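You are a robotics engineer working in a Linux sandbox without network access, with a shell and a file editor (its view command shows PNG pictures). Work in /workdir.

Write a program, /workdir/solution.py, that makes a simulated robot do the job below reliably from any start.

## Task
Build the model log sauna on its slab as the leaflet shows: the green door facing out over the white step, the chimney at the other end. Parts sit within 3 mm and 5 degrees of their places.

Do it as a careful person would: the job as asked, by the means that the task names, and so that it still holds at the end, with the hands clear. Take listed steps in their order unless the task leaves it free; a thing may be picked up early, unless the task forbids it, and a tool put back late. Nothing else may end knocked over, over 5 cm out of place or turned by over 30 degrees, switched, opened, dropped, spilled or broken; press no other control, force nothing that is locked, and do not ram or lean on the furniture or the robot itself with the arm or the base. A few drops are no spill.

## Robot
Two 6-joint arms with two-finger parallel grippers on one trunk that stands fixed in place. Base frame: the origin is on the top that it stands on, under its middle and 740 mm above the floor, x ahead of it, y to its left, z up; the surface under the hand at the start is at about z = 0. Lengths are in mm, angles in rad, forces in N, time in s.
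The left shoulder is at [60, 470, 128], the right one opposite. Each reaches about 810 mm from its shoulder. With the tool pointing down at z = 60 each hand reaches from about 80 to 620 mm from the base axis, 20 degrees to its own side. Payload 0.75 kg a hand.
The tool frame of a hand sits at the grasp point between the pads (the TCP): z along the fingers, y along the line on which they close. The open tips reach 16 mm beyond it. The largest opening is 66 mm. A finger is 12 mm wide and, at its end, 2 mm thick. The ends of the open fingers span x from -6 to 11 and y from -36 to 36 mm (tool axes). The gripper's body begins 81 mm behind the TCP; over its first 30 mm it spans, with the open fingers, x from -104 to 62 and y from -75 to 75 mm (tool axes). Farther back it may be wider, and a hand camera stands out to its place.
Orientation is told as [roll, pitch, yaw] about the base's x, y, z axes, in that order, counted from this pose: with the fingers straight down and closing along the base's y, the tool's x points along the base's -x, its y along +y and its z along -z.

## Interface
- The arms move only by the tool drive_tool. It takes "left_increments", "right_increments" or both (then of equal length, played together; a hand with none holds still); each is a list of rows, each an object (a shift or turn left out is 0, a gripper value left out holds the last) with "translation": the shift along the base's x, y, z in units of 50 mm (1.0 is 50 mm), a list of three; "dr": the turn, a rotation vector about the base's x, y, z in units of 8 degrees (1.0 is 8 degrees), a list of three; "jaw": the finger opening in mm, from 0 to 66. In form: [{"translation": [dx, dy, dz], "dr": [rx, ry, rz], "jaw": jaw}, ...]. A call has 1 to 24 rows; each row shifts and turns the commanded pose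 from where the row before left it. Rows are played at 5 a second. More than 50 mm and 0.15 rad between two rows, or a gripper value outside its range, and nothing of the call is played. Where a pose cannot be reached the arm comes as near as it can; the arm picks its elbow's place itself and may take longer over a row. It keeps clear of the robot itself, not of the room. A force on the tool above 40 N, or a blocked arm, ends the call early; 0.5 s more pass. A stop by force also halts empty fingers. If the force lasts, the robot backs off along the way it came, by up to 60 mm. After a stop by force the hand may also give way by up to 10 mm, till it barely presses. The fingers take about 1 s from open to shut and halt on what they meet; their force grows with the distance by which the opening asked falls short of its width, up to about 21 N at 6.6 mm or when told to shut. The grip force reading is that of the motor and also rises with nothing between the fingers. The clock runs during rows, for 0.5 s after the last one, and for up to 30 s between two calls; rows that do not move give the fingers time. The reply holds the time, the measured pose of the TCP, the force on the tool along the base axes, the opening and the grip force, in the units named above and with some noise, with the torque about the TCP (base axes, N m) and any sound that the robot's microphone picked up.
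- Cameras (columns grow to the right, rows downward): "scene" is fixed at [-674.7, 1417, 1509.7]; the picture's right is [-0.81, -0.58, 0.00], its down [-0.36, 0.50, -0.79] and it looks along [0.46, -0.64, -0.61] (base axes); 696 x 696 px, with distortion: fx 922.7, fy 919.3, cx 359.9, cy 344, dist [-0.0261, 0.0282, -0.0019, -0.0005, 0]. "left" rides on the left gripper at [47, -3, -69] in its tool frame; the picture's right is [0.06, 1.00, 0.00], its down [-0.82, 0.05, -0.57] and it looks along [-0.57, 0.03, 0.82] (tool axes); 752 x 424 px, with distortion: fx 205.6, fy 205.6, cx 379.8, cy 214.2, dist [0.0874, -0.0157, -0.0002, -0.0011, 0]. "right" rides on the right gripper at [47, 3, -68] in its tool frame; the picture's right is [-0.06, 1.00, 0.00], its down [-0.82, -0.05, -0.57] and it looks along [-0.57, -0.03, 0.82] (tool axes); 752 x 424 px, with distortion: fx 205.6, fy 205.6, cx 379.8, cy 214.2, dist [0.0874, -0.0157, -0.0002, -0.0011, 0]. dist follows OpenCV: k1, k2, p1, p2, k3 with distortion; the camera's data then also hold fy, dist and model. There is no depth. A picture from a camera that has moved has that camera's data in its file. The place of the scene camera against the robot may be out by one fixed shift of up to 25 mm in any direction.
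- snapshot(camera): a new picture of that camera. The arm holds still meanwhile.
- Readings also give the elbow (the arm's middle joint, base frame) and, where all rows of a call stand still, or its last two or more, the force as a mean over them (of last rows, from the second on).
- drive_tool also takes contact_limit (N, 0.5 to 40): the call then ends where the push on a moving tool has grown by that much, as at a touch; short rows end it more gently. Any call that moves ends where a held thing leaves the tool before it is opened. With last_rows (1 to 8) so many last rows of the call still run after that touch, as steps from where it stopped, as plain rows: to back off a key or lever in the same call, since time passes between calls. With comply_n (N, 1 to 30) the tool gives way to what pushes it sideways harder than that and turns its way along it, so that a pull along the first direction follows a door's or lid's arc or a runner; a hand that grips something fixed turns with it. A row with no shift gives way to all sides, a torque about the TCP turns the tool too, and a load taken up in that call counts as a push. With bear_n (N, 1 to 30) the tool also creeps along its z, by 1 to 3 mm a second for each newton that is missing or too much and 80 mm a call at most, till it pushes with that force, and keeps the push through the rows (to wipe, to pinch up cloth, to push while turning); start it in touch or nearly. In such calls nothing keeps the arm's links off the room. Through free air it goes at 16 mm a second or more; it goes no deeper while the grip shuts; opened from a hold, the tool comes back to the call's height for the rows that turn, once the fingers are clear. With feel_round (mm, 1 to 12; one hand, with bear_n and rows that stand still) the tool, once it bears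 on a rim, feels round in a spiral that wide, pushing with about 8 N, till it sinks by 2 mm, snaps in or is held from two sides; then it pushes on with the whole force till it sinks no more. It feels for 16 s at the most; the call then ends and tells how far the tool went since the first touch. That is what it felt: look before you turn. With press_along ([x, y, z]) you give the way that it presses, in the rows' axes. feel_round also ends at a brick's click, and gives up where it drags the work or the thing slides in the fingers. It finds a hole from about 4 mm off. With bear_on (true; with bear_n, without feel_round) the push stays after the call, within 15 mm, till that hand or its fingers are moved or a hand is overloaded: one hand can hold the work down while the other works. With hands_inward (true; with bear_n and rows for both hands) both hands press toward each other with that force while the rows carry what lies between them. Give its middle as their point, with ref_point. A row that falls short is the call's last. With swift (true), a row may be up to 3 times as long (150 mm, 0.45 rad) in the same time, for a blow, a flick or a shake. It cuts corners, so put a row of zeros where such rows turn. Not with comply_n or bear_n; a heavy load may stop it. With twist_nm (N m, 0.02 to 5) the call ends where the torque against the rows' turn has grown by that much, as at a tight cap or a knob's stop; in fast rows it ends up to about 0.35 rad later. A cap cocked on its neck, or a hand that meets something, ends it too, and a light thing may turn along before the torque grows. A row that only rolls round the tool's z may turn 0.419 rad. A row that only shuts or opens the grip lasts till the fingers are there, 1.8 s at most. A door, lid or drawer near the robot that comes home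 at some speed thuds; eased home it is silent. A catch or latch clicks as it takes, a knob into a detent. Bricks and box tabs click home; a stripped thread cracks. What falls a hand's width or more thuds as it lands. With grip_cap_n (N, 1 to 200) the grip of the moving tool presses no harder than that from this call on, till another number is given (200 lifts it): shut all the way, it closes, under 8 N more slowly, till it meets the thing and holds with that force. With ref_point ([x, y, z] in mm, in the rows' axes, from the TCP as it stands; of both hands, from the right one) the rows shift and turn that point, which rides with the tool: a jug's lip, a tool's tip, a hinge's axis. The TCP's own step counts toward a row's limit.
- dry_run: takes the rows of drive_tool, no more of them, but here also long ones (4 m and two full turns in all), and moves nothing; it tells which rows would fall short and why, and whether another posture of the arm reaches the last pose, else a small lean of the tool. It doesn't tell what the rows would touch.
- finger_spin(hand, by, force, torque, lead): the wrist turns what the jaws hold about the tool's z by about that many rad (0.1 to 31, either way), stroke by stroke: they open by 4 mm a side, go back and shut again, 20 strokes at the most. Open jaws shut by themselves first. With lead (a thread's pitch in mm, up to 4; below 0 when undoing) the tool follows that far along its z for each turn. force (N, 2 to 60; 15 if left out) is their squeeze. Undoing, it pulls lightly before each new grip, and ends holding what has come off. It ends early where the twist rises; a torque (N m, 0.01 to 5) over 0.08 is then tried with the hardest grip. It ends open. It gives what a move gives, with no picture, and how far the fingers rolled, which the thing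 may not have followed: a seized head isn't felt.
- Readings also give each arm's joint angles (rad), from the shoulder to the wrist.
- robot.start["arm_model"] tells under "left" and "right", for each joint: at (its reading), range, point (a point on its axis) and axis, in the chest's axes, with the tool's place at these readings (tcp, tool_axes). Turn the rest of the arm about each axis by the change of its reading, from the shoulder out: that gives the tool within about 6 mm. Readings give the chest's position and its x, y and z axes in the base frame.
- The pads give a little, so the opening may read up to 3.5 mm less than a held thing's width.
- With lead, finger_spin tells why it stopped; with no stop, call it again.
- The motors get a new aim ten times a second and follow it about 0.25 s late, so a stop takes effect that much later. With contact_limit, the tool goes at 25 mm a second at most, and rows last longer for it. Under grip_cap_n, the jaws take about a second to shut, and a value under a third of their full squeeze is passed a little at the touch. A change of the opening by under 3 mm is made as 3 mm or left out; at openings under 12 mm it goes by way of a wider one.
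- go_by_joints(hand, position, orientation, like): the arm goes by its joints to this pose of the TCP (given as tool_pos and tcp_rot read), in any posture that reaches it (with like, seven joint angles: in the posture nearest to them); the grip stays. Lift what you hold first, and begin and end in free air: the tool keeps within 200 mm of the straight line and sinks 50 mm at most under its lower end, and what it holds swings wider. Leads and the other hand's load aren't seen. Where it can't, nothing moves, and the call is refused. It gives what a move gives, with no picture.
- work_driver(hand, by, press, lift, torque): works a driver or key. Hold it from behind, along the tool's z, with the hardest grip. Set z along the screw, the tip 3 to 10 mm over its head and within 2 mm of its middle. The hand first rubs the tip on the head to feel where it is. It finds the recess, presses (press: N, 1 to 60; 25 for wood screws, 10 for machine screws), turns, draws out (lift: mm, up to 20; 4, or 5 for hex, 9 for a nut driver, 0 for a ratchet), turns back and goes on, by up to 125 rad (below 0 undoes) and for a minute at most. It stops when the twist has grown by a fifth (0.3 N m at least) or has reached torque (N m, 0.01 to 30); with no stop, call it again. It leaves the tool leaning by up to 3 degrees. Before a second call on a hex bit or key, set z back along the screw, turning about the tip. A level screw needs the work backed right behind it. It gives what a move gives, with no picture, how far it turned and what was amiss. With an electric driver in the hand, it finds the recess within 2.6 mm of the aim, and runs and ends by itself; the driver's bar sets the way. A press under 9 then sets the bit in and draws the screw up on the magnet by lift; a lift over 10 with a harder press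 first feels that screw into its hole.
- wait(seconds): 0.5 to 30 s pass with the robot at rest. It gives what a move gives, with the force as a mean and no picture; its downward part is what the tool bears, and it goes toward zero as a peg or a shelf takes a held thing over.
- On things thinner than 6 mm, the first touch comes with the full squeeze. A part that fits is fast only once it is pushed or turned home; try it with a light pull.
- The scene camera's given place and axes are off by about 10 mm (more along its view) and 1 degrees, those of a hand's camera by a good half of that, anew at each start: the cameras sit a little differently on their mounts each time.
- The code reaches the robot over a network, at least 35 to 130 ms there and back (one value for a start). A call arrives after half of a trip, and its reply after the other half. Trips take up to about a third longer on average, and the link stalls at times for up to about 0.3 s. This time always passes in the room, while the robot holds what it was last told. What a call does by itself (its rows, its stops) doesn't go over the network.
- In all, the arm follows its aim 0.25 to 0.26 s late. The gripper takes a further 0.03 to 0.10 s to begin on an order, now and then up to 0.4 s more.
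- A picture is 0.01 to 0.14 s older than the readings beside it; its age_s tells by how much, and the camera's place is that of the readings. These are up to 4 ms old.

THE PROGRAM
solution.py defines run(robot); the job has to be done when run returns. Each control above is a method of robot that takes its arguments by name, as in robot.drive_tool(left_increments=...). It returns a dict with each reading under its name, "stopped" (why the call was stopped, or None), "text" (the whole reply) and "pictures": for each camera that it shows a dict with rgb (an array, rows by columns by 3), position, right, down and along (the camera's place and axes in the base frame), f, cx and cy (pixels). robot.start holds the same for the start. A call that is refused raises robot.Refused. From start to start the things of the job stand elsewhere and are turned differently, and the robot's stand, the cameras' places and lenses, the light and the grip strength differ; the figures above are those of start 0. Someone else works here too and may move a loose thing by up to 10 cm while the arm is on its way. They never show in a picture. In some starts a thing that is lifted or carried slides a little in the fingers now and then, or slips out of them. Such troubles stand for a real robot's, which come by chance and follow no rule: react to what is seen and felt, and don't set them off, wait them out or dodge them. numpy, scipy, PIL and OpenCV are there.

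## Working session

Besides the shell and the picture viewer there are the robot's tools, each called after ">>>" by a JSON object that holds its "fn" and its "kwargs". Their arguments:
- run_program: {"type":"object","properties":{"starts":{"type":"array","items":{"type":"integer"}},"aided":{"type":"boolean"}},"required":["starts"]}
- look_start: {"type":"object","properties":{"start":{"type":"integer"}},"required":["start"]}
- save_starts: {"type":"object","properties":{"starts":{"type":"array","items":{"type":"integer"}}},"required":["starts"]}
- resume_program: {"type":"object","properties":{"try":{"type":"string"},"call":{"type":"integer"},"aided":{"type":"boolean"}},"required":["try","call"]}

Start 0 reads:
t: 0.0
left_tool_pos: [324.1, 138.8, 213.3]
left_tcp_rot: [0.018, 0.014, -0.004]
left_contact_force: [0.9, 0.0, 0.1]
left_moment: [0.01, -0.02, -0.02]
left_gripper_width: 65.9
left_finger_force: 0.1
left_joint angles: [0.897, 0.236, 0.0, 1.311, 0.002, 1.618, 0.892]
left_elbow: [140.0, 370.0, 406.0]
right_tool_pos: [268.2, -107.5, 272.4]
right_tcp_rot: [-0.018, 0.01, 0.007]
right_contact_force: [0.3, -0.7, 0.3]
right_moment: [0.0, 0.03, 0.03]
right_gripper_width: 65.9
right_finger_force: 0.0
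right_joint angles: [1.049, 0.243, 0.0, 1.103, 0.002, 1.817, 1.042]
right_elbow: [125.0, -358.2, 405.0]
chest position: [0.1, -0.0, 128.2]
chest axes: [[1.0, 0.0004, 0.0], [-0.0004, 1.0, 0.0], [0.0, 0.0, 1.0]]
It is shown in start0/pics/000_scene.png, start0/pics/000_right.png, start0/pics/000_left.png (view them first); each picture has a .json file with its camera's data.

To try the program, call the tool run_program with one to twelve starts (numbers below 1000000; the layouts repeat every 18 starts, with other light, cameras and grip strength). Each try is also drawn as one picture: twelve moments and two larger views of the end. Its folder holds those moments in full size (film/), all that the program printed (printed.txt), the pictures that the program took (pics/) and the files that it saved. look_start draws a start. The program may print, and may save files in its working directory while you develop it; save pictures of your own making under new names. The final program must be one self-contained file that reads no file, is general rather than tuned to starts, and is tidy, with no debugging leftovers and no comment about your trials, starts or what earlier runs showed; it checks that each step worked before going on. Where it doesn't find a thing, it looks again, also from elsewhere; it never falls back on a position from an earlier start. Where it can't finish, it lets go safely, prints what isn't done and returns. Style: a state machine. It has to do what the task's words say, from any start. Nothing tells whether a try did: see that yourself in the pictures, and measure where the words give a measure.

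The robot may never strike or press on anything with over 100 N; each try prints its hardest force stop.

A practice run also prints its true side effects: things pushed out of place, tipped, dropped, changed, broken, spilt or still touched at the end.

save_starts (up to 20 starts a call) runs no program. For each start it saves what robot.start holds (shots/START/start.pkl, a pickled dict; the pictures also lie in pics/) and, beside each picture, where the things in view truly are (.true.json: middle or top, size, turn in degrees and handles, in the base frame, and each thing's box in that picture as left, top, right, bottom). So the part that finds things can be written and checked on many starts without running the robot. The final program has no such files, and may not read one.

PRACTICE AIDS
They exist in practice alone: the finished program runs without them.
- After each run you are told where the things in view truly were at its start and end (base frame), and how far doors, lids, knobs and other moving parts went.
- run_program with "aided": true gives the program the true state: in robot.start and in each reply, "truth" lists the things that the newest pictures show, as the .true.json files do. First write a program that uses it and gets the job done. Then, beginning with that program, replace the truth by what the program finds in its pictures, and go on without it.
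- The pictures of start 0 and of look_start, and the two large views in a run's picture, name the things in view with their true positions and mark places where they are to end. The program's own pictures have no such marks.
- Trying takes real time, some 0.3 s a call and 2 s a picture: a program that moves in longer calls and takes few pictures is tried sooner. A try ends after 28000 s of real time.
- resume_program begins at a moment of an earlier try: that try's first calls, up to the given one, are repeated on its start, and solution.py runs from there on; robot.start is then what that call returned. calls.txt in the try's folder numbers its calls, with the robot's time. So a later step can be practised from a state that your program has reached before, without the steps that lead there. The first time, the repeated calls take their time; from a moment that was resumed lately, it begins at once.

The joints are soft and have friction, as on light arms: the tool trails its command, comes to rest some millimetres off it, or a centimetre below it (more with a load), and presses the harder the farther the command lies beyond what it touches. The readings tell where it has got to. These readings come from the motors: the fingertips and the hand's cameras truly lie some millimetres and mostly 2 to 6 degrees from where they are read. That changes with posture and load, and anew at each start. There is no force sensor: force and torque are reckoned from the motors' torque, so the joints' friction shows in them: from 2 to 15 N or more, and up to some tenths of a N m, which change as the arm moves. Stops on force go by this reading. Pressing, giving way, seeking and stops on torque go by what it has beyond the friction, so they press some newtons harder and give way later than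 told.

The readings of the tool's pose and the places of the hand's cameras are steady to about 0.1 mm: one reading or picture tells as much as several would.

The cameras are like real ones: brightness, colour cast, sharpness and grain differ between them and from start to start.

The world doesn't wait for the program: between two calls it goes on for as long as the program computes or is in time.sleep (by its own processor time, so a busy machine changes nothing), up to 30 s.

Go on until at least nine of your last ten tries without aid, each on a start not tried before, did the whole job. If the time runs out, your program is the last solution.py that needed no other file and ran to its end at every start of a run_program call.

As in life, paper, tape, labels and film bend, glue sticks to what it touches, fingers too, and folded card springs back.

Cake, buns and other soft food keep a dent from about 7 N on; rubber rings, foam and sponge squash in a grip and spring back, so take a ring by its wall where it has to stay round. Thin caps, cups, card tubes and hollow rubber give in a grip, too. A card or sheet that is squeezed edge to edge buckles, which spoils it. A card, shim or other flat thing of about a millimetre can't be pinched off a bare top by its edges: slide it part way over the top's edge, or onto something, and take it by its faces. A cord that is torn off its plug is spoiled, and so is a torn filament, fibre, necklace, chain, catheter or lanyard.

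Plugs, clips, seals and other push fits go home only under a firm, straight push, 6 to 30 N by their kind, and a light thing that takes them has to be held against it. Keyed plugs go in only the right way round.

```bash
cd /workdir; ls -laR . | head -50; cat start0/pics/*.json; nproc; free -g; python3 -c "import cv2, scipy, numpy; print(cv2.__version__, scipy.__version__, numpy.__version__)"
```

```text
.:
total 16
drwxr-xr-x  4 agent agent 4096 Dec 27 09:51 .
drwxr-xr-x 22 root  root  4096 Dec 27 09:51 ..
drwxr-xr-x  2 agent agent 4096 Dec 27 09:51 pics
drwxr-xr-x  3 agent agent 4096 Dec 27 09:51 start0

./pics:
total 8
drwxr-xr-x 2 agent agent 4096 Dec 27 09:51 .
drwxr-xr-x 4 agent agent 4096 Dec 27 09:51 ..

./start0:
total 12
drwxr-xr-x 3 agent agent 4096 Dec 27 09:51 .
drwxr-xr-x 4 agent agent 4096 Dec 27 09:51 ..
drwxr-xr-x 2 agent agent 4096 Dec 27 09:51 pics

./start0/pics:
total 1768
drwxr-xr-x 2 agent agent   4096 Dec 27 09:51 .
drwxr-xr-x 3 agent agent   4096 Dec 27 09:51 ..
-rw-r--r-- 1 agent agent    274 Jan  1  1970 000_left.json
-rw-r--r-- 1 agent agent 502954 Jan  1  1970 000_left.png
-rw-r--r-- 1 agent agent    278 Jan  1  1970 000_right.json
-rw-r--r-- 1 agent agent 413925 Jan  1  1970 000_right.png
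-rw-r--r-- 1 agent agent    277 Jan  1  1970 000_scene.json
-rw-r--r-- 1 agent agent 867844 Jan  1  1970 000_scene.png
{"position": [278.4, 134.6, 282.5], "right": [-0.0559, 0.9983, 0.0178], "down": [0.8244, 0.0361, 0.5648], "along": [0.5632, 0.0462, -0.825], "f": 205.6, "cx": 379.8, "cy": 214.2, "fy": 205.6, "dist": [0.0874, -0.0157, -0.0002, -0.0011, 0], "model": "radial", "age_s": 0.034}{"position": [221.9, -103.8, 341.5], "right": [0.0527, 0.9985, -0.0174], "down": [0.8228, -0.0335, 0.5674], "along": [0.5659, -0.0442, -0.8233], "f": 205.6, "cx": 379.8, "cy": 214.2, "fy": 205.6, "dist": [0.0874, -0.0157, -0.0002, -0.0011, 0], "model": "radial", "age_s": 0.024}{"position": [-674.7, 1417.0, 1509.7], "right": [-0.8115, -0.5844, 0.0], "down": [-0.359, 0.4985, -0.789], "along": [0.4611, -0.6403, -0.6144], "f": 922.7, "cx": 359.9, "cy": 344.0, "fy": 919.3, "dist": [-0.0261, 0.0282, -0.0019, -0.0005, 0], "model": "radial", "age_s": 0.027}2
               total        used        free      shared  buff/cache   available
Mem:               3           0           3           0           0           3
Swap:              0           0           0
4.12.0 1.16.1 2.3.5
```

View /workdir/start0/pics/000_scene.png

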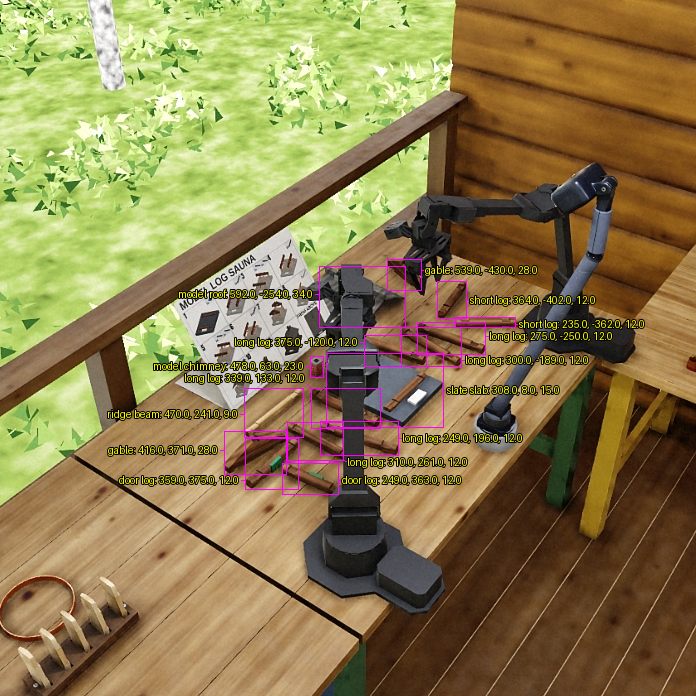

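View /workdir/start0/pics/000_right.png

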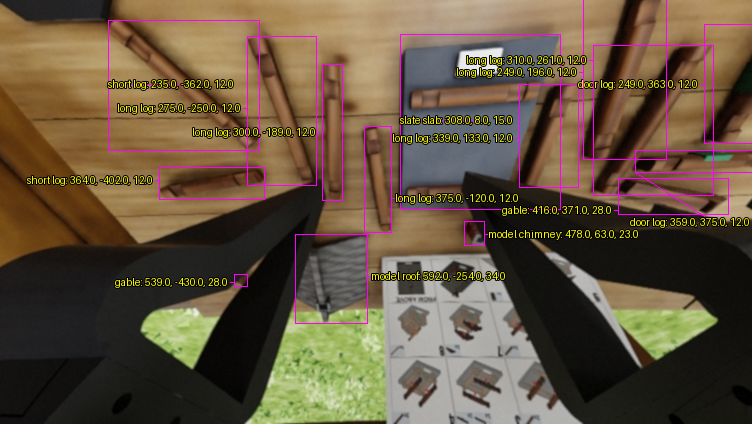

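View /workdir/start0/pics/000_left.png

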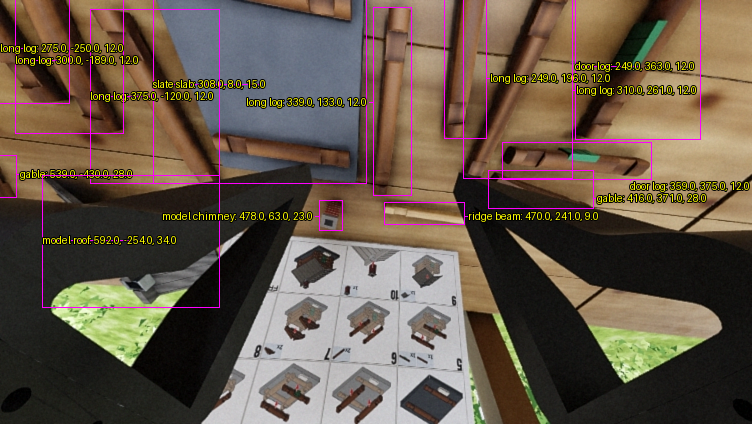

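>>> {"fn": "save_starts", "kwargs": {"starts": [0,1,2,3,4,5,6,7,8,9,10,11,12,13,14,15,16,17]}}

```text
shots/0: start.pkl, pics/000_scene.true.json, pics/000_right.true.json, pics/000_left.true.json
shots/1: start.pkl, pics/000_scene.true.json, pics/000_right.true.json, pics/000_left.true.json
shots/2: start.pkl, pics/000_scene.true.json, pics/000_right.true.json, pics/000_left.true.json
shots/3: start.pkl, pics/000_scene.true.json, pics/000_right.true.json, pics/000_left.true.json
shots/4: start.pkl, pics/000_scene.true.json, pics/000_right.true.json, pics/000_left.true.json
shots/5: start.pkl, pics/000_scene.true.json, pics/000_right.true.json, pics/000_left.true.json
shots/6: start.pkl, pics/000_scene.true.json, pics/000_right.true.json, pics/000_left.true.json
shots/7: start.pkl, pics/000_scene.true.json, pics/000_right.true.json, pics/000_left.true.json
shots/8: start.pkl, pics/000_scene.true.json, pics/000_right.true.json, pics/000_left.true.json
shots/9: start.pkl, pics/000_scene.true.json, pics/000_right.true.json, pics/000_left.true.json
shots/10: start.pkl, pics/000_scene.true.json, pics/000_right.true.json, pics/000_left.true.json
shots/11: start.pkl, pics/000_scene.true.json, pics/000_right.true.json, pics/000_left.true.json
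shots/12: start.pkl, pics/000_scene.true.json, pics/000_right.true.json, pics/000_left.true.json
shots/13: start.pkl, pics/000_scene.true.json, pics/000_right.true.json, pics/000_left.true.json
shots/14: start.pkl, pics/000_scene.true.json, pics/000_right.true.json, pics/000_left.true.json
shots/15: start.pkl, pics/000_scene.true.json, pics/000_right.true.json, pics/000_left.true.json
shots/16: start.pkl, pics/000_scene.true.json, pics/000_right.true.json, pics/000_left.true.json
shots/17: start.pkl, pics/000_scene.true.json, pics/000_right.true.json, pics/000_left.true.json
```

```bash
cd /workdir; ls -R shots/0; cat shots/0/pics/000_scene.true.json; echo; cat shots/0/pics/000_left.true.json; python3 -c "
import pickle
d=pickle.load(open('shots/0/start.pkl','rb'))
for k,v in d.items():
    if k=='pictures':
        for c,p in v.items():
            print(c,{a:(b if a!='rgb' else b.shape) for a,b in p.items()})
    else: print(k,':',v)
"
```

```text
shots/0:
pics
start.pkl

shots/0/pics:
000_left.json
000_left.png
000_left.true.json
000_right.json
000_right.png
000_right.true.json
000_scene.json
000_scene.png
000_scene.true.json
{"time_s": 0.0, "things": [{"name": "slate slab", "centre": [308.0, 8.0, 15.0], "size": [180.0, 230.0, 30.0], "yaw": -90.0, "tilt": 0, "foot_top_z": [0.0, 30.0], "box": [326, 353, 443, 427]}, {"name": "long log", "centre": [339.0, 133.0, 12.0], "size": [190.0, 20.0, 23.0], "yaw": 1.0, "tilt": 0, "foot_top_z": [0.0, 23.0], "box": [311, 388, 380, 428]}, {"name": "long log", "centre": [375.0, -120.0, 12.0], "size": [190.0, 20.0, 23.0], "yaw": 6.0, "tilt": 0, "foot_top_z": [0.0, 23.0], "box": [364, 335, 426, 366]}, {"name": "door log", "centre": [249.0, 363.0, 12.0], "size": [160.0, 23.0, 23.0], "yaw": 6.0, "tilt": 0, "foot_top_z": [0.0, 23.0], "box":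 [282, 463, 338, 494]}, {"name": "short log", "centre": [235.0, -362.0, 12.0], "size": [160.0, 20.0, 23.0], "yaw": 37.0, "tilt": 0, "foot_top_z": [0.0, 23.0], "box": [455, 317, 515, 327]}, {"name": "long log", "centre": [249.0, 196.0, 12.0], "size": [190.0, 20.0, 23.0], "yaw": 12.0, "tilt": 0, "foot_top_z": [0.0, 23.0], "box": [320, 421, 398, 455]}, {"name": "long log", "centre": [300.0, -189.0, 12.0], "size": [190.0, 20.0, 23.0], "yaw": -8.0, "tilt": 0, "foot_top_z": [0.0, 23.0], "box": [401, 327, 461, 366]}, {"name": "door log", "centre": [359.0, 375.0, 12.0], "size": [160.0, 23.0, 23.0], "yaw": -90.0, "tilt": 0, "foot_top_z": [0.0, 23.0], "box": [245, 438, 298, 489]}, {"name": "short log", "centre": [364.0, -402.0, 12.0], "size": [160.0, 20.0, 23.0], "yaw": -81.0, "tilt": 0, "foot_top_z": [0.0, 23.0], "box": [437, 281, 466, 318]}, {"name": "long log", "centre": [310.0, 261.0, 12.0], "size": [190.0, 20.0, 23.0], "yaw": 0.0, "tilt": 0, "foot_top_z": [0.0, 23.0], "box": [287, 422, 343, 460]}, {"name": "long log", "centre": [275.0, -250.0, 12.0], "size": [190.0, 20.0, 23.0], "yaw": 5.0, "tilt": 0, "foot_top_z": [0.0, 23.0], "box": [417, 322, 485, 354]}, {"name": "gable", "centre": [416.0, 371.0, 28.0], "size": [160.0, 20.0, 55.0], "yaw": -103.0, "tilt": 0, "foot_top_z": [0.0, 55.0], "box": [224, 431, 286, 474]}, {"name": "gable", "centre": [539.0, -430.0, 28.0], "size": [160.0, 20.0, 55.0], "yaw": 158.0, "tilt": 0, "foot_top_z": [0.0, 55.0], "box": [387, 259, 421, 290]}, {"name": "ridge beam", "centre": [470.0, 241.0, 9.0], "size": [190.0, 14.0, 17.0], "yaw": -92.0, "tilt": 0, "foot_top_z": [0.0, 17.0], "box": [244, 388, 303, 437]}, {"name": "model roof", "centre": [592.0, -254.0, 34.0], "size": [184.0, 210.0, 69.0], "yaw": -93.0, "tilt": 0, "foot_top_z": [0.0, 69.0], "box":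 [319, 266, 405, 327]}, {"name": "model chimney", "centre": [478.0, 63.0, 23.0], "size": [24.0, 24.0, 46.0], "yaw": 79.0, "tilt": 0, "foot_top_z": [0.0, 46.0], "box": [310, 356, 323, 377]}]}
{"time_s": 0.0, "things": [{"name": "slate slab", "centre": [308.0, 8.0, 15.0], "size": [180.0, 230.0, 30.0], "yaw": -90.0, "tilt": 0, "foot_top_z": [0.0, 30.0], "box": [153, -9, 366, 183]}, {"name": "long log", "centre": [339.0, 133.0, 12.0], "size": [190.0, 20.0, 23.0], "yaw": 1.0, "tilt": 0, "foot_top_z": [0.0, 23.0], "box": [373, 7, 411, 195]}, {"name": "long log", "centre": [375.0, -120.0, 12.0], "size": [190.0, 20.0, 23.0], "yaw": 6.0, "tilt": 0, "foot_top_z": [0.0, 23.0], "box": [90, 9, 219, 183]}, {"name": "door log", "centre": [249.0, 363.0, 12.0], "size": [160.0, 23.0, 23.0], "yaw": 6.0, "tilt": 0, "foot_top_z": [0.0, 23.0], "box": [575, -10, 700, 139]}, {"name": "short log", "centre": [235.0, -362.0, 12.0], "size": [160.0, 20.0, 23.0], "yaw": 37.0, "tilt": 0, "foot_top_z": [0.0, 23.0]}, {"name": "long log", "centre": [249.0, 196.0, 12.0], "size": [190.0, 20.0, 23.0], "yaw": 12.0, "tilt": 0, "foot_top_z": [0.0, 23.0], "box": [444, -2, 486, 138]}, {"name": "long log", "centre": [300.0, -189.0, 12.0], "size": [190.0, 20.0, 23.0], "yaw": -8.0, "tilt": 0, "foot_top_z": [0.0, 23.0], "box": [15, -10, 123, 133]}, {"name": "door log", "centre": [359.0, 375.0, 12.0], "size": [160.0, 23.0, 23.0], "yaw": -90.0, "tilt": 0, "foot_top_z": [0.0, 23.0], "box": [502, 142, 651, 179]}, {"name": "short log", "centre": [364.0, -402.0, 12.0], "size": [160.0, 20.0, 23.0], "yaw": -81.0, "tilt": 0, "foot_top_z": [0.0, 23.0]}, {"name": "long log", "centre": [310.0, 261.0, 12.0], "size": [190.0, 20.0, 23.0], "yaw": 0.0, "tilt": 0, "foot_top_z": [0.0, 23.0], "box": [463, -7, 572, 178]}, {"name": "long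 log", "centre": [275.0, -250.0, 12.0], "size": [190.0, 20.0, 23.0], "yaw": 5.0, "tilt": 0, "foot_top_z": [0.0, 23.0], "box": [-23, -11, 69, 103]}, {"name": "gable", "centre": [416.0, 371.0, 28.0], "size": [160.0, 20.0, 55.0], "yaw": -103.0, "tilt": 0, "foot_top_z": [0.0, 55.0], "box": [488, 170, 593, 208]}, {"name": "gable", "centre": [539.0, -430.0, 28.0], "size": [160.0, 20.0, 55.0], "yaw": 158.0, "tilt": 0, "foot_top_z": [0.0, 55.0], "box": [-24, 155, 16, 197]}, {"name": "ridge beam", "centre": [470.0, 241.0, 9.0], "size": [190.0, 14.0, 17.0], "yaw": -92.0, "tilt": 0, "foot_top_z": [0.0, 17.0], "box": [384, 202, 464, 224]}, {"name": "model roof", "centre": [592.0, -254.0, 34.0], "size": [184.0, 210.0, 69.0], "yaw": -93.0, "tilt": 0, "foot_top_z": [0.0, 69.0], "box": [42, 175, 219, 307]}, {"name": "model chimney", "centre": [478.0, 63.0, 23.0], "size": [24.0, 24.0, 46.0], "yaw": 79.0, "tilt": 0, "foot_top_z": [0.0, 46.0], "box": [319, 200, 342, 230]}]}stopped : None
text : t: 0.0
left_tool_pos: [324.1, 138.8, 213.3]
left_tcp_rot: [0.018, 0.014, -0.004]
left_contact_force: [0.9, 0.0, 0.1]
left_moment: [0.01, -0.02, -0.02]
left_gripper_width: 65.9
left_finger_force: 0.1
left_joint angles: [0.897, 0.236, 0.0, 1.311, 0.002, 1.618, 0.892]
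left_elbow: [140.0, 370.0, 406.0]
right_tool_pos: [268.2, -107.5, 272.4]
right_tcp_rot: [-0.018, 0.01, 0.007]
right_contact_force: [0.3, -0.7, 0.3]
right_moment: [0.0, 0.03, 0.03]
right_gripper_width: 65.9
right_finger_force: 0.0
right_joint angles: [1.049, 0.243, 0.0, 1.103, 0.002, 1.817, 1.042]
right_elbow: [125.0, -358.2, 405.0]
chest position: [0.1, -0.0, 128.2]
chest axes: [[1.0, 0.0004, 0.0], [-0.0004, 1.0, 0.0], [0.0, 0.0, 1.0]]
t : 0.0
left_tool_pos : [324.1, 138.8, 213.3]
left_tcp_rot : [0.018, 0.014, -0.004]
left_contact_force : [0.9, 0.0, 0.1]
left_moment : [0.01, -0.02, -0.02]
left_gripper_width : 65.9
left_finger_force : 0.1
left_joint angles : [0.897, 0.236, 0.0, 1.311, 0.002, 1.618, 0.892]
left_elbow : [140.0, 370.0, 406.0]
right_tool_pos : [268.2, -107.5, 272.4]
right_tcp_rot : [-0.018, 0.01, 0.007]
right_contact_force : [0.3, -0.7, 0.3]
right_moment : [0.0, 0.03, 0.03]
right_gripper_width : 65.9
right_finger_force : 0.0
right_joint angles : [1.049, 0.243, 0.0, 1.103, 0.002, 1.817, 1.042]
right_elbow : [125.0, -358.2, 405.0]
chest position : [0.1, -0.0, 128.2]
chest axes : [[1.0, 0.0004, 0.0], [-0.0004, 1.0, 0.0], [0.0, 0.0, 1.0]]
scene {'position': array([-674.7, 1417. , 1509.7]), 'right': array([-0.8115, -0.5844,  0.    ]), 'down': array([-0.359 ,  0.4985, -0.789 ]), 'along': array([ 0.4611, -0.6403, -0.6144]), 'f': 922.7, 'cx': 359.9, 'cy': 344.0, 'fy': 919.3, 'dist': array([-0.0261,  0.0282, -0.0019, -0.0005,  0.    ]), 'model': 'radial', 'age_s': 0.027, 'rgb': (696, 696, 3)}
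right {'position': array([ 221.9, -103.8,  341.5]), 'right': array([ 0.0527,  0.9985, -0.0174]), 'down': array([ 0.8228, -0.0335,  0.5674]), 'along': array([ 0.5659, -0.0442, -0.8233]), 'f': 205.6, 'cx': 379.8, 'cy': 214.2, 'fy': 205.6, 'dist': array([ 0.0874, -0.0157, -0.0002, -0.0011,  0.    ]), 'model': 'radial', 'age_s': 0.024, 'rgb': (424, 752, 3)}
left {'position': array([278.4, 134.6, 282.5]), 'right': array([-0.0559,  0.9983,  0.0178]), 'down': array([0.8244, 0.0361, 0.5648]), 'along': array([ 0.5632,  0.0462, -0.825 ]), 'f': 205.6, 'cx': 379.8, 'cy': 214.2, 'fy': 205.6, 'dist': array([ 0.0874, -0.0157, -0.0002, -0.0011,  0.    ]), 'model': 'radial', 'age_s': 0.034, 'rgb': (424, 752, 3)}
arm_model : {'left': {'at': [0.89727, 0.23649, 0.0, 1.31022, 0.00105, 1.61722, 0.89186], 'range': [[-3.05433, 3.05433], [-1.81514, 1.22173], [0.0, 0.0], [0.03491, 3.10669], [-3.05433, 3.05433], [-1.8326, 2.19911], [-3.05433, 3.05433]], 'point': [[60.0, 470.0, -48.0], [60.0, 470.0, 0.0], [60.0, 470.0, 0.0], [139.9, 369.8, 277.7], [264.7, 213.5, 282.6], [327.0, 135.4, 285.0], [325.5, 137.2, 180.2]], 'axis': [[0.0, 0.0, -1.0], [0.7816, 0.6238, 0.0], [0.0, 0.0, 0.0], [0.7816, 0.6238, 0.0], [-0.6236, 0.7814, -0.0241], [0.7816, 0.6238, -0.0011], [0.0148, -0.0168, 0.9997]], 'slides': [False, False, False, False, False, False, False], 'tcp': [324.1, 138.8, 85.3], 'tool_axes': [[-0.9999, 0.0044, 0.0141], [0.0047, 0.9998, 0.0168], [-0.0141, 0.0168, -0.9998]]}, 'right': {'at': [1.04859, 0.2419, 0.0, 1.10322, 0.00175, 1.81724, 1.04161], 'range': [[-3.05433, 3.05433], [-1.81514, 1.22173], [0.0, 0.0], [0.03491, 3.10669], [-3.05433, 3.05433], [-1.8326, 2.19911], [-3.05433, 3.05433]], 'point': [[60.0, -470.0, -48.0], [60.0, -470.0, 0.0], [60.0, -470.0, 0.0], [124.7, -357.6, 277.0], [221.9, -188.7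, 321.8], [270.5, -104.2, 344.2], [269.3, -106.0, 239.4]], 'axis': [[0.0, 0.0, 1.0], [-0.8667, 0.4988, 0.0], [0.0, 0.0, 0.0], [-0.8667, 0.4988, 0.0], [0.4861, 0.8448, 0.2238], [-0.8669, 0.4984, 0.0018], [-0.0119, -0.0171, -0.9998]], 'slides': [False, False, False, False, False, False, False], 'tcp': [268.2, -107.6, 144.5], 'tool_axes': [[-0.9999, -0.0065, 0.0112], [-0.0067, 0.9998, -0.017], [-0.0111, -0.0171, -0.9998]]}}
```

```bash
cd /workdir; python3 -c "
import json
for s in range(18):
    d=json.load(open(f'shots/{s}/pics/000_scene.true.json'))
    print('---',s, [k for k in d if k not in ('things',)])
    for t in d['things']:
        print('  ',t['name'].ljust(14),t['centre'],t['size'],t['yaw'],t['tilt'], {k:v for k,v in t.items() if k not in ('name','centre','size','yaw','tilt','foot_top_z','box')})
"
```

```text
--- 0 ['time_s']
   slate slab     [308.0, 8.0, 15.0] [180.0, 230.0, 30.0] -90.0 0 {}
   long log       [339.0, 133.0, 12.0] [190.0, 20.0, 23.0] 1.0 0 {}
   long log       [375.0, -120.0, 12.0] [190.0, 20.0, 23.0] 6.0 0 {}
   door log       [249.0, 363.0, 12.0] [160.0, 23.0, 23.0] 6.0 0 {}
   short log      [235.0, -362.0, 12.0] [160.0, 20.0, 23.0] 37.0 0 {}
   long log       [249.0, 196.0, 12.0] [190.0, 20.0, 23.0] 12.0 0 {}
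   long log       [300.0, -189.0, 12.0] [190.0, 20.0, 23.0] -8.0 0 {}
   door log       [359.0, 375.0, 12.0] [160.0, 23.0, 23.0] -90.0 0 {}
   short log      [364.0, -402.0, 12.0] [160.0, 20.0, 23.0] -81.0 0 {}
   long log       [310.0, 261.0, 12.0] [190.0, 20.0, 23.0] 0.0 0 {}
   long log       [275.0, -250.0, 12.0] [190.0, 20.0, 23.0] 5.0 0 {}
   gable          [416.0, 371.0, 28.0] [160.0, 20.0, 55.0] -103.0 0 {}
   gable          [539.0, -430.0, 28.0] [160.0, 20.0, 55.0] 158.0 0 {}
   ridge beam     [470.0, 241.0, 9.0] [190.0, 14.0, 17.0] -92.0 0 {}
   model roof     [592.0, -254.0, 34.0] [184.0, 210.0, 69.0] -93.0 0 {}
   model chimney  [478.0, 63.0, 23.0] [24.0, 24.0, 46.0] 79.0 0 {}
--- 1 ['time_s']
   slate slab     [266.0, -2.0, 15.0] [180.0, 230.0, 30.0] -109.0 0 {}
   long log       [325.0, 162.0, 12.0] [190.0, 20.0, 23.0] 3.0 0 {}
   long log       [307.0, -160.0, 12.0] [190.0, 20.0, 23.0] 1.0 0 {}
   door log       [219.0, 357.0, 12.0] [160.0, 23.0, 23.0] -9.0 0 {}
   short log      [149.0, -279.0, 12.0] [160.0, 20.0, 23.0] -105.0 0 {}
   long log       [326.0, 211.0, 12.0] [190.0, 20.0, 23.0] -5.0 0 {}
   long log       [369.0, -206.0, 12.0] [190.0, 20.0, 23.0] 5.0 0 {}
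   door log       [386.0, 404.0, 12.0] [160.0, 23.0, 23.0] -105.0 0 {}
   short log      [329.0, -440.0, 12.0] [160.0, 20.0, 23.0] 88.0 0 {}
   long log       [311.0, 263.0, 12.0] [190.0, 20.0, 23.0] 4.0 0 {}
   long log       [302.0, -276.0, 12.0] [190.0, 20.0, 23.0] 6.0 0 {}
   gable          [555.0, 439.0, 28.0] [160.0, 20.0, 55.0] 62.0 0 {}
   gable          [478.0, -473.0, 28.0] [160.0, 20.0, 55.0] -10.0 0 {}
   ridge beam     [526.0, 168.0, 9.0] [190.0, 14.0, 17.0] 87.0 0 {}
   model roof     [619.0, -279.0, 34.0] [184.0, 210.0, 69.0] -9.0 0 {}
   model chimney  [465.0, 154.0, 23.0] [24.0, 24.0, 46.0] -31.0 0 {}
--- 2 ['time_s']
   slate slab     [315.0, -8.0, 15.0] [180.0, 230.0, 30.0] -81.0 0 {}
   long log       [298.0, 158.0, 12.0] [190.0, 20.0, 23.0] 1.0 0 {}
   long log       [261.0, -154.0, 12.0] [190.0, 20.0, 23.0] -5.0 0 {}
   door log       [220.0, 402.0, 12.0] [160.0, 23.0, 23.0] 62.0 0 {}
   short log      [221.0, -421.0, 12.0] [160.0, 20.0, 23.0] 99.0 0 {}
   long log       [335.0, 202.0, 12.0] [190.0, 20.0, 23.0] 0.0 0 {}
   long log       [322.0, -211.0, 12.0] [190.0, 20.0, 23.0] 4.0 0 {}
   door log       [321.0, 362.0, 12.0] [160.0, 23.0, 23.0] -99.0 0 {}
   short log      [367.0, -447.0, 12.0] [160.0, 20.0, 23.0] -91.0 0 {}
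   long log       [317.0, 251.0, 12.0] [190.0, 20.0, 23.0] -3.0 0 {}
   long log       [319.0, -276.0, 12.0] [190.0, 20.0, 23.0] -4.0 0 {}
   gable          [410.0, 375.0, 28.0] [160.0, 20.0, 55.0] -85.0 0 {}
   gable          [415.0, -402.0, 28.0] [160.0, 20.0, 55.0] -84.0 0 {}
   ridge beam     [621.0, 318.0, 9.0] [190.0, 14.0, 17.0] 150.0 0 {}
   model roof     [593.0, -360.0, 34.0] [184.0, 210.0, 69.0] 35.0 0 {}
   model chimney  [495.0, 62.0, 23.0] [24.0, 24.0, 46.0] -178.0 0 {}
--- 3 ['time_s']
   slate slab     [308.0, -30.0, 15.0] [180.0, 230.0, 30.0] -88.0 0 {}
   long log       [256.0, 130.0, 12.0] [190.0, 20.0, 23.0] -12.0 0 {}
   long log       [263.0, -154.0, 12.0] [190.0, 20.0, 23.0] 2.0 0 {}
   door log       [159.0, 342.0, 12.0] [160.0, 23.0, 23.0] -3.0 0 {}
   short log      [247.0, -380.0, 12.0] [160.0, 20.0, 23.0] 113.0 0 {}
   long log       [373.0, 206.0, 12.0] [190.0, 20.0, 23.0] 7.0 0 {}
   long log       [322.0, -206.0, 12.0] [190.0, 20.0, 23.0] -4.0 0 {}
   door log       [299.0, 388.0, 12.0] [160.0, 23.0, 23.0] -95.0 0 {}
   short log      [359.0, -461.0, 12.0] [160.0, 20.0, 23.0] 90.0 0 {}
   long log       [360.0, 263.0, 12.0] [190.0, 20.0, 23.0] 1.0 0 {}
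   long log       [347.0, -253.0, 12.0] [190.0, 20.0, 23.0] -3.0 0 {}
   gable          [418.0, 380.0, 28.0] [160.0, 20.0, 55.0] -85.0 0 {}
   gable          [420.0, -370.0, 28.0] [160.0, 20.0, 55.0] -88.0 0 {}
   ridge beam     [512.0, 241.0, 9.0] [190.0, 14.0, 17.0] 102.0 0 {}
   model roof     [590.0, -302.0, 34.0] [184.0, 210.0, 69.0] -71.0 0 {}
   model chimney  [504.0, 82.0, 23.0] [24.0, 24.0, 46.0] -152.0 0 {}
--- 4 ['time_s']
   slate slab     [346.0, -15.0, 15.0] [180.0, 230.0, 30.0] -89.0 0 {}
   long log       [356.0, 128.0, 12.0] [190.0, 20.0, 23.0] -164.0 0 {}
   long log       [330.0, -146.0, 12.0] [190.0, 20.0, 23.0] 2.0 0 {}
   door log       [237.0, 399.0, 12.0] [160.0, 23.0, 23.0] -26.0 0 {}
   short log      [174.0, -333.0, 12.0] [160.0, 20.0, 23.0] -51.0 0 {}
   long log       [375.0, 213.0, 12.0] [190.0, 20.0, 23.0] -1.0 0 {}
   long log       [214.0, -199.0, 12.0] [190.0, 20.0, 23.0] 0.0 0 {}
   door log       [376.0, 376.0, 12.0] [160.0, 23.0, 23.0] -84.0 0 {}
   short log      [319.0, -416.0, 12.0] [160.0, 20.0, 23.0] 61.0 0 {}
   long log       [286.0, 257.0, 12.0] [190.0, 20.0, 23.0] 0.0 0 {}
   long log       [348.0, -254.0, 12.0] [190.0, 20.0, 23.0] -2.0 0 {}
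   gable          [447.0, 386.0, 28.0] [160.0, 20.0, 55.0] -106.0 0 {}
   gable          [406.0, -396.0, 28.0] [160.0, 20.0, 55.0] 94.0 0 {}
   ridge beam     [605.0, 352.0, 9.0] [190.0, 14.0, 17.0] 69.0 0 {}
   model roof     [581.0, -388.0, 34.0] [184.0, 210.0, 69.0] 175.0 0 {}
   model chimney  [493.0, 135.0, 23.0] [24.0, 24.0, 46.0] 114.0 0 {}
--- 5 ['time_s']
   slate slab     [340.0, -22.0, 15.0] [180.0, 230.0, 30.0] -94.0 0 {}
   long log       [308.0, 117.0, 12.0] [190.0, 20.0, 23.0] -8.0 0 {}
   long log       [305.0, -162.0, 12.0] [190.0, 20.0, 23.0] -3.0 0 {}
   door log       [286.0, 400.0, 12.0] [160.0, 23.0, 23.0] 91.0 0 {}
   short log      [196.0, -290.0, 12.0] [160.0, 20.0, 23.0] -178.0 0 {}
   long log       [268.0, 192.0, 12.0] [190.0, 20.0, 23.0] 171.0 0 {}
   long log       [171.0, -208.0, 12.0] [190.0, 20.0, 23.0] -180.0 0 {}
   door log       [336.0, 420.0, 12.0] [160.0, 23.0, 23.0] -83.0 0 {}
   short log      [321.0, -360.0, 12.0] [160.0, 20.0, 23.0] -87.0 0 {}
   long log       [338.0, 250.0, 12.0] [190.0, 20.0, 23.0] 1.0 0 {}
   long log       [316.0, -249.0, 12.0] [190.0, 20.0, 23.0] 1.0 0 {}
   gable          [437.0, 451.0, 28.0] [160.0, 20.0, 55.0] -102.0 0 {}
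   gable          [414.0, -379.0, 28.0] [160.0, 20.0, 55.0] -81.0 0 {}
   ridge beam     [500.0, 393.0, 9.0] [190.0, 14.0, 17.0] -97.0 0 {}
   model roof     [594.0, -351.0, 34.0] [184.0, 210.0, 69.0] -117.0 0 {}
   model chimney  [479.0, 107.0, 23.0] [24.0, 24.0, 46.0] 107.0 0 {}
--- 6 ['time_s']
   slate slab     [267.0, 0.0, 15.0] [180.0, 230.0, 30.0] -1.0 0 {}
   long log       [233.0, 155.0, 12.0] [190.0, 20.0, 23.0] -5.0 0 {}
   long log       [335.0, -150.0, 12.0] [190.0, 20.0, 23.0] 0.0 0 {}
   door log       [259.0, 415.0, 12.0] [160.0, 23.0, 23.0] -100.0 0 {}
   short log      [237.0, -437.0, 12.0] [160.0, 20.0, 23.0] 69.0 0 {}
   long log       [357.0, 218.0, 12.0] [190.0, 20.0, 23.0] 178.0 0 {}
   long log       [341.0, -215.0, 12.0] [190.0, 20.0, 23.0] 2.0 0 {}
   door log       [332.0, 400.0, 12.0] [160.0, 23.0, 23.0] -80.0 0 {}
   short log      [348.0, -432.0, 12.0] [160.0, 20.0, 23.0] 78.0 0 {}
   long log       [315.0, 262.0, 12.0] [190.0, 20.0, 23.0] -5.0 0 {}
   long log       [258.0, -285.0, 12.0] [190.0, 20.0, 23.0] 10.0 0 {}
   gable          [98.0, 291.0, 28.0] [160.0, 20.0, 55.0] 47.0 0 {}
   gable          [480.0, -442.0, 28.0] [160.0, 20.0, 55.0] 180.0 0 {}
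   ridge beam     [466.0, 397.0, 9.0] [190.0, 14.0, 17.0] -62.0 0 {}
   model roof     [577.0, -286.0, 34.0] [184.0, 210.0, 69.0] -90.0 0 {}
   model chimney  [405.0, 110.0, 23.0] [24.0, 24.0, 46.0] 174.0 0 {}
--- 7 ['time_s']
   slate slab     [345.0, -4.0, 15.0] [180.0, 230.0, 30.0] -85.0 0 {}
   long log       [304.0, 135.0, 12.0] [190.0, 20.0, 23.0] -8.0 0 {}
   long log       [313.0, -139.0, 12.0] [190.0, 20.0, 23.0] 7.0 0 {}
   door log       [230.0, 348.0, 12.0] [160.0, 23.0, 23.0] 133.0 0 {}
   short log      [247.0, -340.0, 12.0] [160.0, 20.0, 23.0] 0.0 0 {}
   long log       [284.0, 208.0, 12.0] [190.0, 20.0, 23.0] 2.0 0 {}
   long log       [304.0, -213.0, 12.0] [190.0, 20.0, 23.0] 1.0 0 {}
   door log       [360.0, 470.0, 12.0] [160.0, 23.0, 23.0] -98.0 0 {}
   short log      [359.0, -375.0, 12.0] [160.0, 20.0, 23.0] -93.0 0 {}
   long log       [335.0, 254.0, 12.0] [190.0, 20.0, 23.0] 0.0 0 {}
   long log       [287.0, -260.0, 12.0] [190.0, 20.0, 23.0] -5.0 0 {}
   gable          [439.0, 388.0, 28.0] [160.0, 20.0, 55.0] -95.0 0 {}
   gable          [452.0, -395.0, 28.0] [160.0, 20.0, 55.0] -82.0 0 {}
   ridge beam     [497.0, 270.0, 9.0] [190.0, 14.0, 17.0] 81.0 0 {}
   model roof     [616.0, -355.0, 34.0] [184.0, 210.0, 69.0] -15.0 0 {}
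   model chimney  [471.0, 139.0, 23.0] [24.0, 24.0, 46.0] -119.0 0 {}
--- 8 ['time_s']
   slate slab     [309.0, 5.0, 15.0] [180.0, 230.0, 30.0] -81.0 0 {}
   long log       [214.0, 149.0, 12.0] [190.0, 20.0, 23.0] -7.0 0 {}
   long log       [378.0, -149.0, 12.0] [190.0, 20.0, 23.0] 10.0 0 {}
   door log       [202.0, 371.0, 12.0] [160.0, 23.0, 23.0] 73.0 0 {}
   short log      [245.0, -371.0, 12.0] [160.0, 20.0, 23.0] 125.0 0 {}
   long log       [230.0, 211.0, 12.0] [190.0, 20.0, 23.0] -5.0 0 {}
   long log       [362.0, -205.0, 12.0] [190.0, 20.0, 23.0] 1.0 0 {}
   door log       [280.0, 484.0, 12.0] [160.0, 23.0, 23.0] 87.0 0 {}
   short log      [397.0, -398.0, 12.0] [160.0, 20.0, 23.0] -73.0 0 {}
   long log       [312.0, 265.0, 12.0] [190.0, 20.0, 23.0] 0.0 0 {}
   long log       [279.0, -253.0, 12.0] [190.0, 20.0, 23.0] -175.0 0 {}
   gable          [364.0, 312.0, 28.0] [160.0, 20.0, 55.0] 178.0 0 {}
   gable          [426.0, -517.0, 28.0] [160.0, 20.0, 55.0] -174.0 0 {}
   ridge beam     [485.0, 320.0, 9.0] [190.0, 14.0, 17.0] -85.0 0 {}
   model roof     [613.0, -286.0, 34.0] [184.0, 210.0, 69.0] -93.0 0 {}
   model chimney  [365.0, 173.0, 23.0] [24.0, 24.0, 46.0] 50.0 0 {}
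--- 9 ['time_s']
   slate slab     [339.0, -17.0, 15.0] [180.0, 230.0, 30.0] -88.0 0 {}
   long log       [347.0, 143.0, 12.0] [190.0, 20.0, 23.0] 16.0 0 {}
   long log       [332.0, -144.0, 12.0] [190.0, 20.0, 23.0] -4.0 0 {}
   door log       [227.0, 359.0, 12.0] [160.0, 23.0, 23.0] -134.0 0 {}
   short log      [212.0, -380.0, 12.0] [160.0, 20.0, 23.0] -35.0 0 {}
   long log       [306.0, 207.0, 12.0] [190.0, 20.0, 23.0] 179.0 0 {}
   long log       [249.0, -203.0, 12.0] [190.0, 20.0, 23.0] -3.0 0 {}
   door log       [334.0, 424.0, 12.0] [160.0, 23.0, 23.0] -81.0 0 {}
   short log      [328.0, -460.0, 12.0] [160.0, 20.0, 23.0] 77.0 0 {}
   long log       [271.0, 261.0, 12.0] [190.0, 20.0, 23.0] 5.0 0 {}
   long log       [108.0, -128.0, 12.0] [190.0, 20.0, 23.0] -161.0 0 {}
   gable          [408.0, 363.0, 28.0] [160.0, 20.0, 55.0] 84.0 0 {}
   gable          [441.0, -385.0, 28.0] [160.0, 20.0, 55.0] -83.0 0 {}
   ridge beam     [479.0, 274.0, 9.0] [190.0, 14.0, 17.0] -90.0 0 {}
   model roof     [643.0, -362.0, 34.0] [184.0, 210.0, 69.0] -176.0 0 {}
   model chimney  [525.0, 188.0, 23.0] [24.0, 24.0, 46.0] 81.0 0 {}
--- 10 ['time_s']
   slate slab     [304.0, 25.0, 15.0] [180.0, 230.0, 30.0] 88.0 0 {}
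   long log       [335.0, 152.0, 12.0] [190.0, 20.0, 23.0] -3.0 0 {}
   long log       [241.0, -124.0, 12.0] [190.0, 20.0, 23.0] -17.0 0 {}
   door log       [257.0, 389.0, 12.0] [160.0, 23.0, 23.0] -100.0 0 {}
   short log      [213.0, -362.0, 12.0] [160.0, 20.0, 23.0] 120.0 0 {}
   long log       [338.0, 207.0, 12.0] [190.0, 20.0, 23.0] -3.0 0 {}
   long log       [264.0, -215.0, 12.0] [190.0, 20.0, 23.0] -2.0 0 {}
   door log       [333.0, 413.0, 12.0] [160.0, 23.0, 23.0] -87.0 0 {}
   short log      [319.0, -382.0, 12.0] [160.0, 20.0, 23.0] -106.0 0 {}
   long log       [256.0, 255.0, 12.0] [190.0, 20.0, 23.0] 4.0 0 {}
   long log       [348.0, -258.0, 12.0] [190.0, 20.0, 23.0] -2.0 0 {}
   gable          [400.0, 410.0, 28.0] [160.0, 20.0, 55.0] -93.0 0 {}
   gable          [416.0, -367.0, 28.0] [160.0, 20.0, 55.0] -99.0 0 {}
   ridge beam     [502.0, 340.0, 9.0] [190.0, 14.0, 17.0] 92.0 0 {}
   model roof     [596.0, -281.0, 34.0] [184.0, 210.0, 69.0] -176.0 0 {}
   model chimney  [489.0, 27.0, 23.0] [24.0, 24.0, 46.0] 27.0 0 {}
--- 11 ['time_s']
   slate slab     [289.0, -25.0, 15.0] [180.0, 230.0, 30.0] -90.0 0 {}
   long log       [149.0, 119.0, 12.0] [190.0, 20.0, 23.0] -174.0 0 {}
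   long log       [321.0, -154.0, 12.0] [190.0, 20.0, 23.0] 6.0 0 {}
   door log       [255.0, 409.0, 12.0] [160.0, 23.0, 23.0] -57.0 0 {}
   short log      [234.0, -383.0, 12.0] [160.0, 20.0, 23.0] -40.0 0 {}
   long log       [285.0, 208.0, 12.0] [190.0, 20.0, 23.0] 0.0 0 {}
   long log       [246.0, -210.0, 12.0] [190.0, 20.0, 23.0] 177.0 0 {}
   door log       [340.0, 402.0, 12.0] [160.0, 23.0, 23.0] -91.0 0 {}
   short log      [364.0, -375.0, 12.0] [160.0, 20.0, 23.0] -93.0 0 {}
   long log       [336.0, 254.0, 12.0] [190.0, 20.0, 23.0] -2.0 0 {}
   long log       [330.0, -256.0, 12.0] [190.0, 20.0, 23.0] 3.0 0 {}
   gable          [407.0, 392.0, 28.0] [160.0, 20.0, 55.0] -97.0 0 {}
   gable          [415.0, -464.0, 28.0] [160.0, 20.0, 55.0] 97.0 0 {}
   ridge beam     [517.0, 353.0, 9.0] [190.0, 14.0, 17.0] 99.0 0 {}
   model roof     [581.0, -358.0, 34.0] [184.0, 210.0, 69.0] 86.0 0 {}
   model chimney  [425.0, 144.0, 23.0] [24.0, 24.0, 46.0] 23.0 0 {}
--- 12 ['time_s']
   slate slab     [316.0, -42.0, 15.0] [180.0, 230.0, 30.0] -98.0 0 {}
   long log       [206.0, 99.0, 12.0] [190.0, 20.0, 23.0] 0.0 0 {}
   long log       [320.0, -185.0, 12.0] [190.0, 20.0, 23.0] -1.0 0 {}
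   door log       [114.0, 334.0, 12.0] [160.0, 23.0, 23.0] -161.0 0 {}
   short log      [228.0, -531.0, 12.0] [160.0, 20.0, 23.0] 92.0 0 {}
   long log       [247.0, 152.0, 12.0] [190.0, 20.0, 23.0] 7.0 0 {}
   long log       [281.0, -228.0, 12.0] [190.0, 20.0, 23.0] 1.0 0 {}
   door log       [366.0, 327.0, 12.0] [160.0, 23.0, 23.0] -80.0 0 {}
   short log      [309.0, -469.0, 12.0] [160.0, 20.0, 23.0] -87.0 0 {}
   long log       [265.0, 212.0, 12.0] [190.0, 20.0, 23.0] 3.0 0 {}
   long log       [237.0, -286.0, 12.0] [190.0, 20.0, 23.0] -179.0 0 {}
   gable          [412.0, 461.0, 28.0] [160.0, 20.0, 55.0] -5.0 0 {}
   gable          [370.0, -467.0, 28.0] [160.0, 20.0, 55.0] -102.0 0 {}
   ridge beam     [465.0, 227.0, 9.0] [190.0, 14.0, 17.0] -90.0 0 {}
   model roof     [558.0, -442.0, 34.0] [184.0, 210.0, 69.0] 148.0 0 {}
   model chimney  [476.0, 59.0, 23.0] [24.0, 24.0, 46.0] -97.0 0 {}
--- 13 ['time_s']
   slate slab     [344.0, -80.0, 15.0] [180.0, 230.0, 30.0] -88.0 0 {}
   long log       [236.0, 70.0, 12.0] [190.0, 20.0, 23.0] 169.0 0 {}
   long log       [396.0, -213.0, 12.0] [190.0, 20.0, 23.0] 1.0 0 {}
   door log       [184.0, 312.0, 12.0] [160.0, 23.0, 23.0] -78.0 0 {}
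   short log      [237.0, -430.0, 12.0] [160.0, 20.0, 23.0] -17.0 0 {}
   long log       [240.0, 140.0, 12.0] [190.0, 20.0, 23.0] -2.0 0 {}
   long log       [367.0, -260.0, 12.0] [190.0, 20.0, 23.0] -1.0 0 {}
   door log       [291.0, 335.0, 12.0] [160.0, 23.0, 23.0] -104.0 0 {}
   short log      [394.0, -429.0, 12.0] [160.0, 20.0, 23.0] -89.0 0 {}
   long log       [329.0, 217.0, 12.0] [190.0, 20.0, 23.0] 2.0 0 {}
   long log       [314.0, -308.0, 12.0] [190.0, 20.0, 23.0] 0.0 0 {}
   gable          [464.0, 388.0, 28.0] [160.0, 20.0, 55.0] -91.0 0 {}
   gable          [439.0, -437.0, 28.0] [160.0, 20.0, 55.0] -87.0 0 {}
   ridge beam     [556.0, 262.0, 9.0] [190.0, 14.0, 17.0] 8.0 0 {}
   model roof     [614.0, -444.0, 34.0] [184.0, 210.0, 69.0] -126.0 0 {}
   model chimney  [393.0, 52.0, 23.0] [24.0, 24.0, 46.0] 103.0 0 {}
--- 14 ['time_s']
   slate slab     [328.0, -1.0, 15.0] [180.0, 230.0, 30.0] -87.0 0 {}
   long log       [359.0, 138.0, 12.0] [190.0, 20.0, 23.0] 2.0 0 {}
   long log       [364.0, -156.0, 12.0] [190.0, 20.0, 23.0] 3.0 0 {}
   door log       [239.0, 390.0, 12.0] [160.0, 23.0, 23.0] -120.0 0 {}
   short log      [138.0, -286.0, 12.0] [160.0, 20.0, 23.0] 91.0 0 {}
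   long log       [219.0, 206.0, 12.0] [190.0, 20.0, 23.0] -3.0 0 {}
   long log       [400.0, -205.0, 12.0] [190.0, 20.0, 23.0] -1.0 0 {}
   door log       [354.0, 377.0, 12.0] [160.0, 23.0, 23.0] -87.0 0 {}
   short log      [316.0, -368.0, 12.0] [160.0, 20.0, 23.0] -66.0 0 {}
   long log       [264.0, 257.0, 12.0] [190.0, 20.0, 23.0] -2.0 0 {}
   long log       [288.0, -254.0, 12.0] [190.0, 20.0, 23.0] -4.0 0 {}
   gable          [421.0, 404.0, 28.0] [160.0, 20.0, 55.0] -95.0 0 {}
   gable          [413.0, -382.0, 28.0] [160.0, 20.0, 55.0] -74.0 0 {}
   ridge beam     [498.0, 375.0, 9.0] [190.0, 14.0, 17.0] 94.0 0 {}
   model roof     [593.0, -403.0, 34.0] [184.0, 210.0, 69.0] 21.0 0 {}
   model chimney  [490.0, 178.0, 23.0] [24.0, 24.0, 46.0] 169.0 0 {}
--- 15 ['time_s']
   slate slab     [302.0, -2.0, 15.0] [180.0, 230.0, 30.0] 2.0 0 {}
   long log       [353.0, 151.0, 12.0] [190.0, 20.0, 23.0] -6.0 0 {}
   long log       [279.0, -166.0, 12.0] [190.0, 20.0, 23.0] 4.0 0 {}
   door log       [303.0, 399.0, 12.0] [160.0, 23.0, 23.0] -93.0 0 {}
   short log      [173.0, -329.0, 12.0] [160.0, 20.0, 23.0] -175.0 0 {}
   long log       [272.0, 204.0, 12.0] [190.0, 20.0, 23.0] -2.0 0 {}
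   long log       [377.0, -210.0, 12.0] [190.0, 20.0, 23.0] -1.0 0 {}
   door log       [363.0, 421.0, 12.0] [160.0, 23.0, 23.0] -78.0 0 {}
   short log      [329.0, -373.0, 12.0] [160.0, 20.0, 23.0] -110.0 0 {}
   long log       [348.0, 253.0, 12.0] [190.0, 20.0, 23.0] 0.0 0 {}
   long log       [319.0, -257.0, 12.0] [190.0, 20.0, 23.0] -2.0 0 {}
   gable          [240.0, 398.0, 28.0] [160.0, 20.0, 55.0] 101.0 0 {}
   gable          [404.0, -370.0, 28.0] [160.0, 20.0, 55.0] -83.0 0 {}
   ridge beam     [487.0, 258.0, 9.0] [190.0, 14.0, 17.0] -88.0 0 {}
   model roof     [588.0, -354.0, 34.0] [184.0, 210.0, 69.0] 104.0 0 {}
   model chimney  [408.0, 201.0, 23.0] [24.0, 24.0, 46.0] 172.0 0 {}
--- 16 ['time_s']
   slate slab     [220.0, -51.0, 15.0] [180.0, 230.0, 30.0] -107.0 0 {}
   long log       [250.0, 101.0, 12.0] [190.0, 20.0, 23.0] 3.0 0 {}
   long log       [277.0, -199.0, 12.0] [190.0, 20.0, 23.0] -1.0 0 {}
   door log       [154.0, 333.0, 12.0] [160.0, 23.0, 23.0] 77.0 0 {}
   short log      [226.0, -537.0, 12.0] [160.0, 20.0, 23.0] -101.0 0 {}
   long log       [277.0, 166.0, 12.0] [190.0, 20.0, 23.0] 0.0 0 {}
   long log       [260.0, -254.0, 12.0] [190.0, 20.0, 23.0] 6.0 0 {}
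   door log       [244.0, 352.0, 12.0] [160.0, 23.0, 23.0] -91.0 0 {}
   short log      [341.0, -466.0, 12.0] [160.0, 20.0, 23.0] -67.0 0 {}
   long log       [269.0, 215.0, 12.0] [190.0, 20.0, 23.0] -2.0 0 {}
   long log       [283.0, -303.0, 12.0] [190.0, 20.0, 23.0] 3.0 0 {}
   gable          [376.0, 372.0, 28.0] [160.0, 20.0, 55.0] -91.0 0 {}
   gable          [521.0, -517.0, 28.0] [160.0, 20.0, 55.0] -129.0 0 {}
   ridge beam     [540.0, 359.0, 9.0] [190.0, 14.0, 17.0] 28.0 0 {}
   model roof     [513.0, -330.0, 34.0] [184.0, 210.0, 69.0] -86.0 0 {}
   model chimney  [409.0, 116.0, 23.0] [24.0, 24.0, 46.0] 148.0 0 {}
--- 17 ['time_s']
   slate slab     [250.0, 15.0, 15.0] [180.0, 230.0, 30.0] 83.0 0 {}
   long log       [271.0, 166.0, 12.0] [190.0, 20.0, 23.0] -4.0 0 {}
   long log       [237.0, -139.0, 12.0] [190.0, 20.0, 23.0] 0.0 0 {}
   door log       [165.0, 336.0, 12.0] [160.0, 23.0, 23.0] 83.0 0 {}
   short log      [228.0, -369.0, 12.0] [160.0, 20.0, 23.0] 137.0 0 {}
   long log       [317.0, 211.0, 12.0] [190.0, 20.0, 23.0] 2.0 0 {}
   long log       [248.0, -201.0, 12.0] [190.0, 20.0, 23.0] 2.0 0 {}
   door log       [250.0, 360.0, 12.0] [160.0, 23.0, 23.0] -110.0 0 {}
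   short log      [341.0, -404.0, 12.0] [160.0, 20.0, 23.0] -78.0 0 {}
   long log       [353.0, 254.0, 12.0] [190.0, 20.0, 23.0] 0.0 0 {}
   long log       [340.0, -252.0, 12.0] [190.0, 20.0, 23.0] 1.0 0 {}
   gable          [537.0, 397.0, 28.0] [160.0, 20.0, 55.0] 11.0 0 {}
   gable          [409.0, -420.0, 28.0] [160.0, 20.0, 55.0] 84.0 0 {}
   ridge beam     [522.0, 182.0, 9.0] [190.0, 14.0, 17.0] 84.0 0 {}
   model roof     [622.0, -328.0, 34.0] [184.0, 210.0, 69.0] -113.0 0 {}
   model chimney  [439.0, 93.0, 23.0] [24.0, 24.0, 46.0] 37.0 0 {}
```

```bash
cd /workdir; mkdir -p v; python3 -c "
import cv2, numpy as np
ims=[cv2.imread(f'shots/{s}/pics/000_scene.png') for s in range(18)]
print([i.shape for i in ims])
for k in range(2):
    a=[cv2.resize(i,(600,600),interpolation=cv2.INTER_AREA) for i in ims[9*k:9*k+9]]
    cv2.imwrite(f'v/scenes{k}.png',np.vstack([np.hstack(a[3*r:3*r+3]) for r in range(3)]))
"
```

```text
[(696, 696, 3), (696, 696, 3), (696, 696, 3), (696, 696, 3), (696, 696, 3), (696, 696, 3), (696, 696, 3), (696, 696, 3), (696, 696, 3), (696, 696, 3), (696, 696, 3), (696, 696, 3), (696, 696, 3), (696, 696, 3), (696, 696, 3), (696, 696, 3), (696, 696, 3), (696, 696, 3)]
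```

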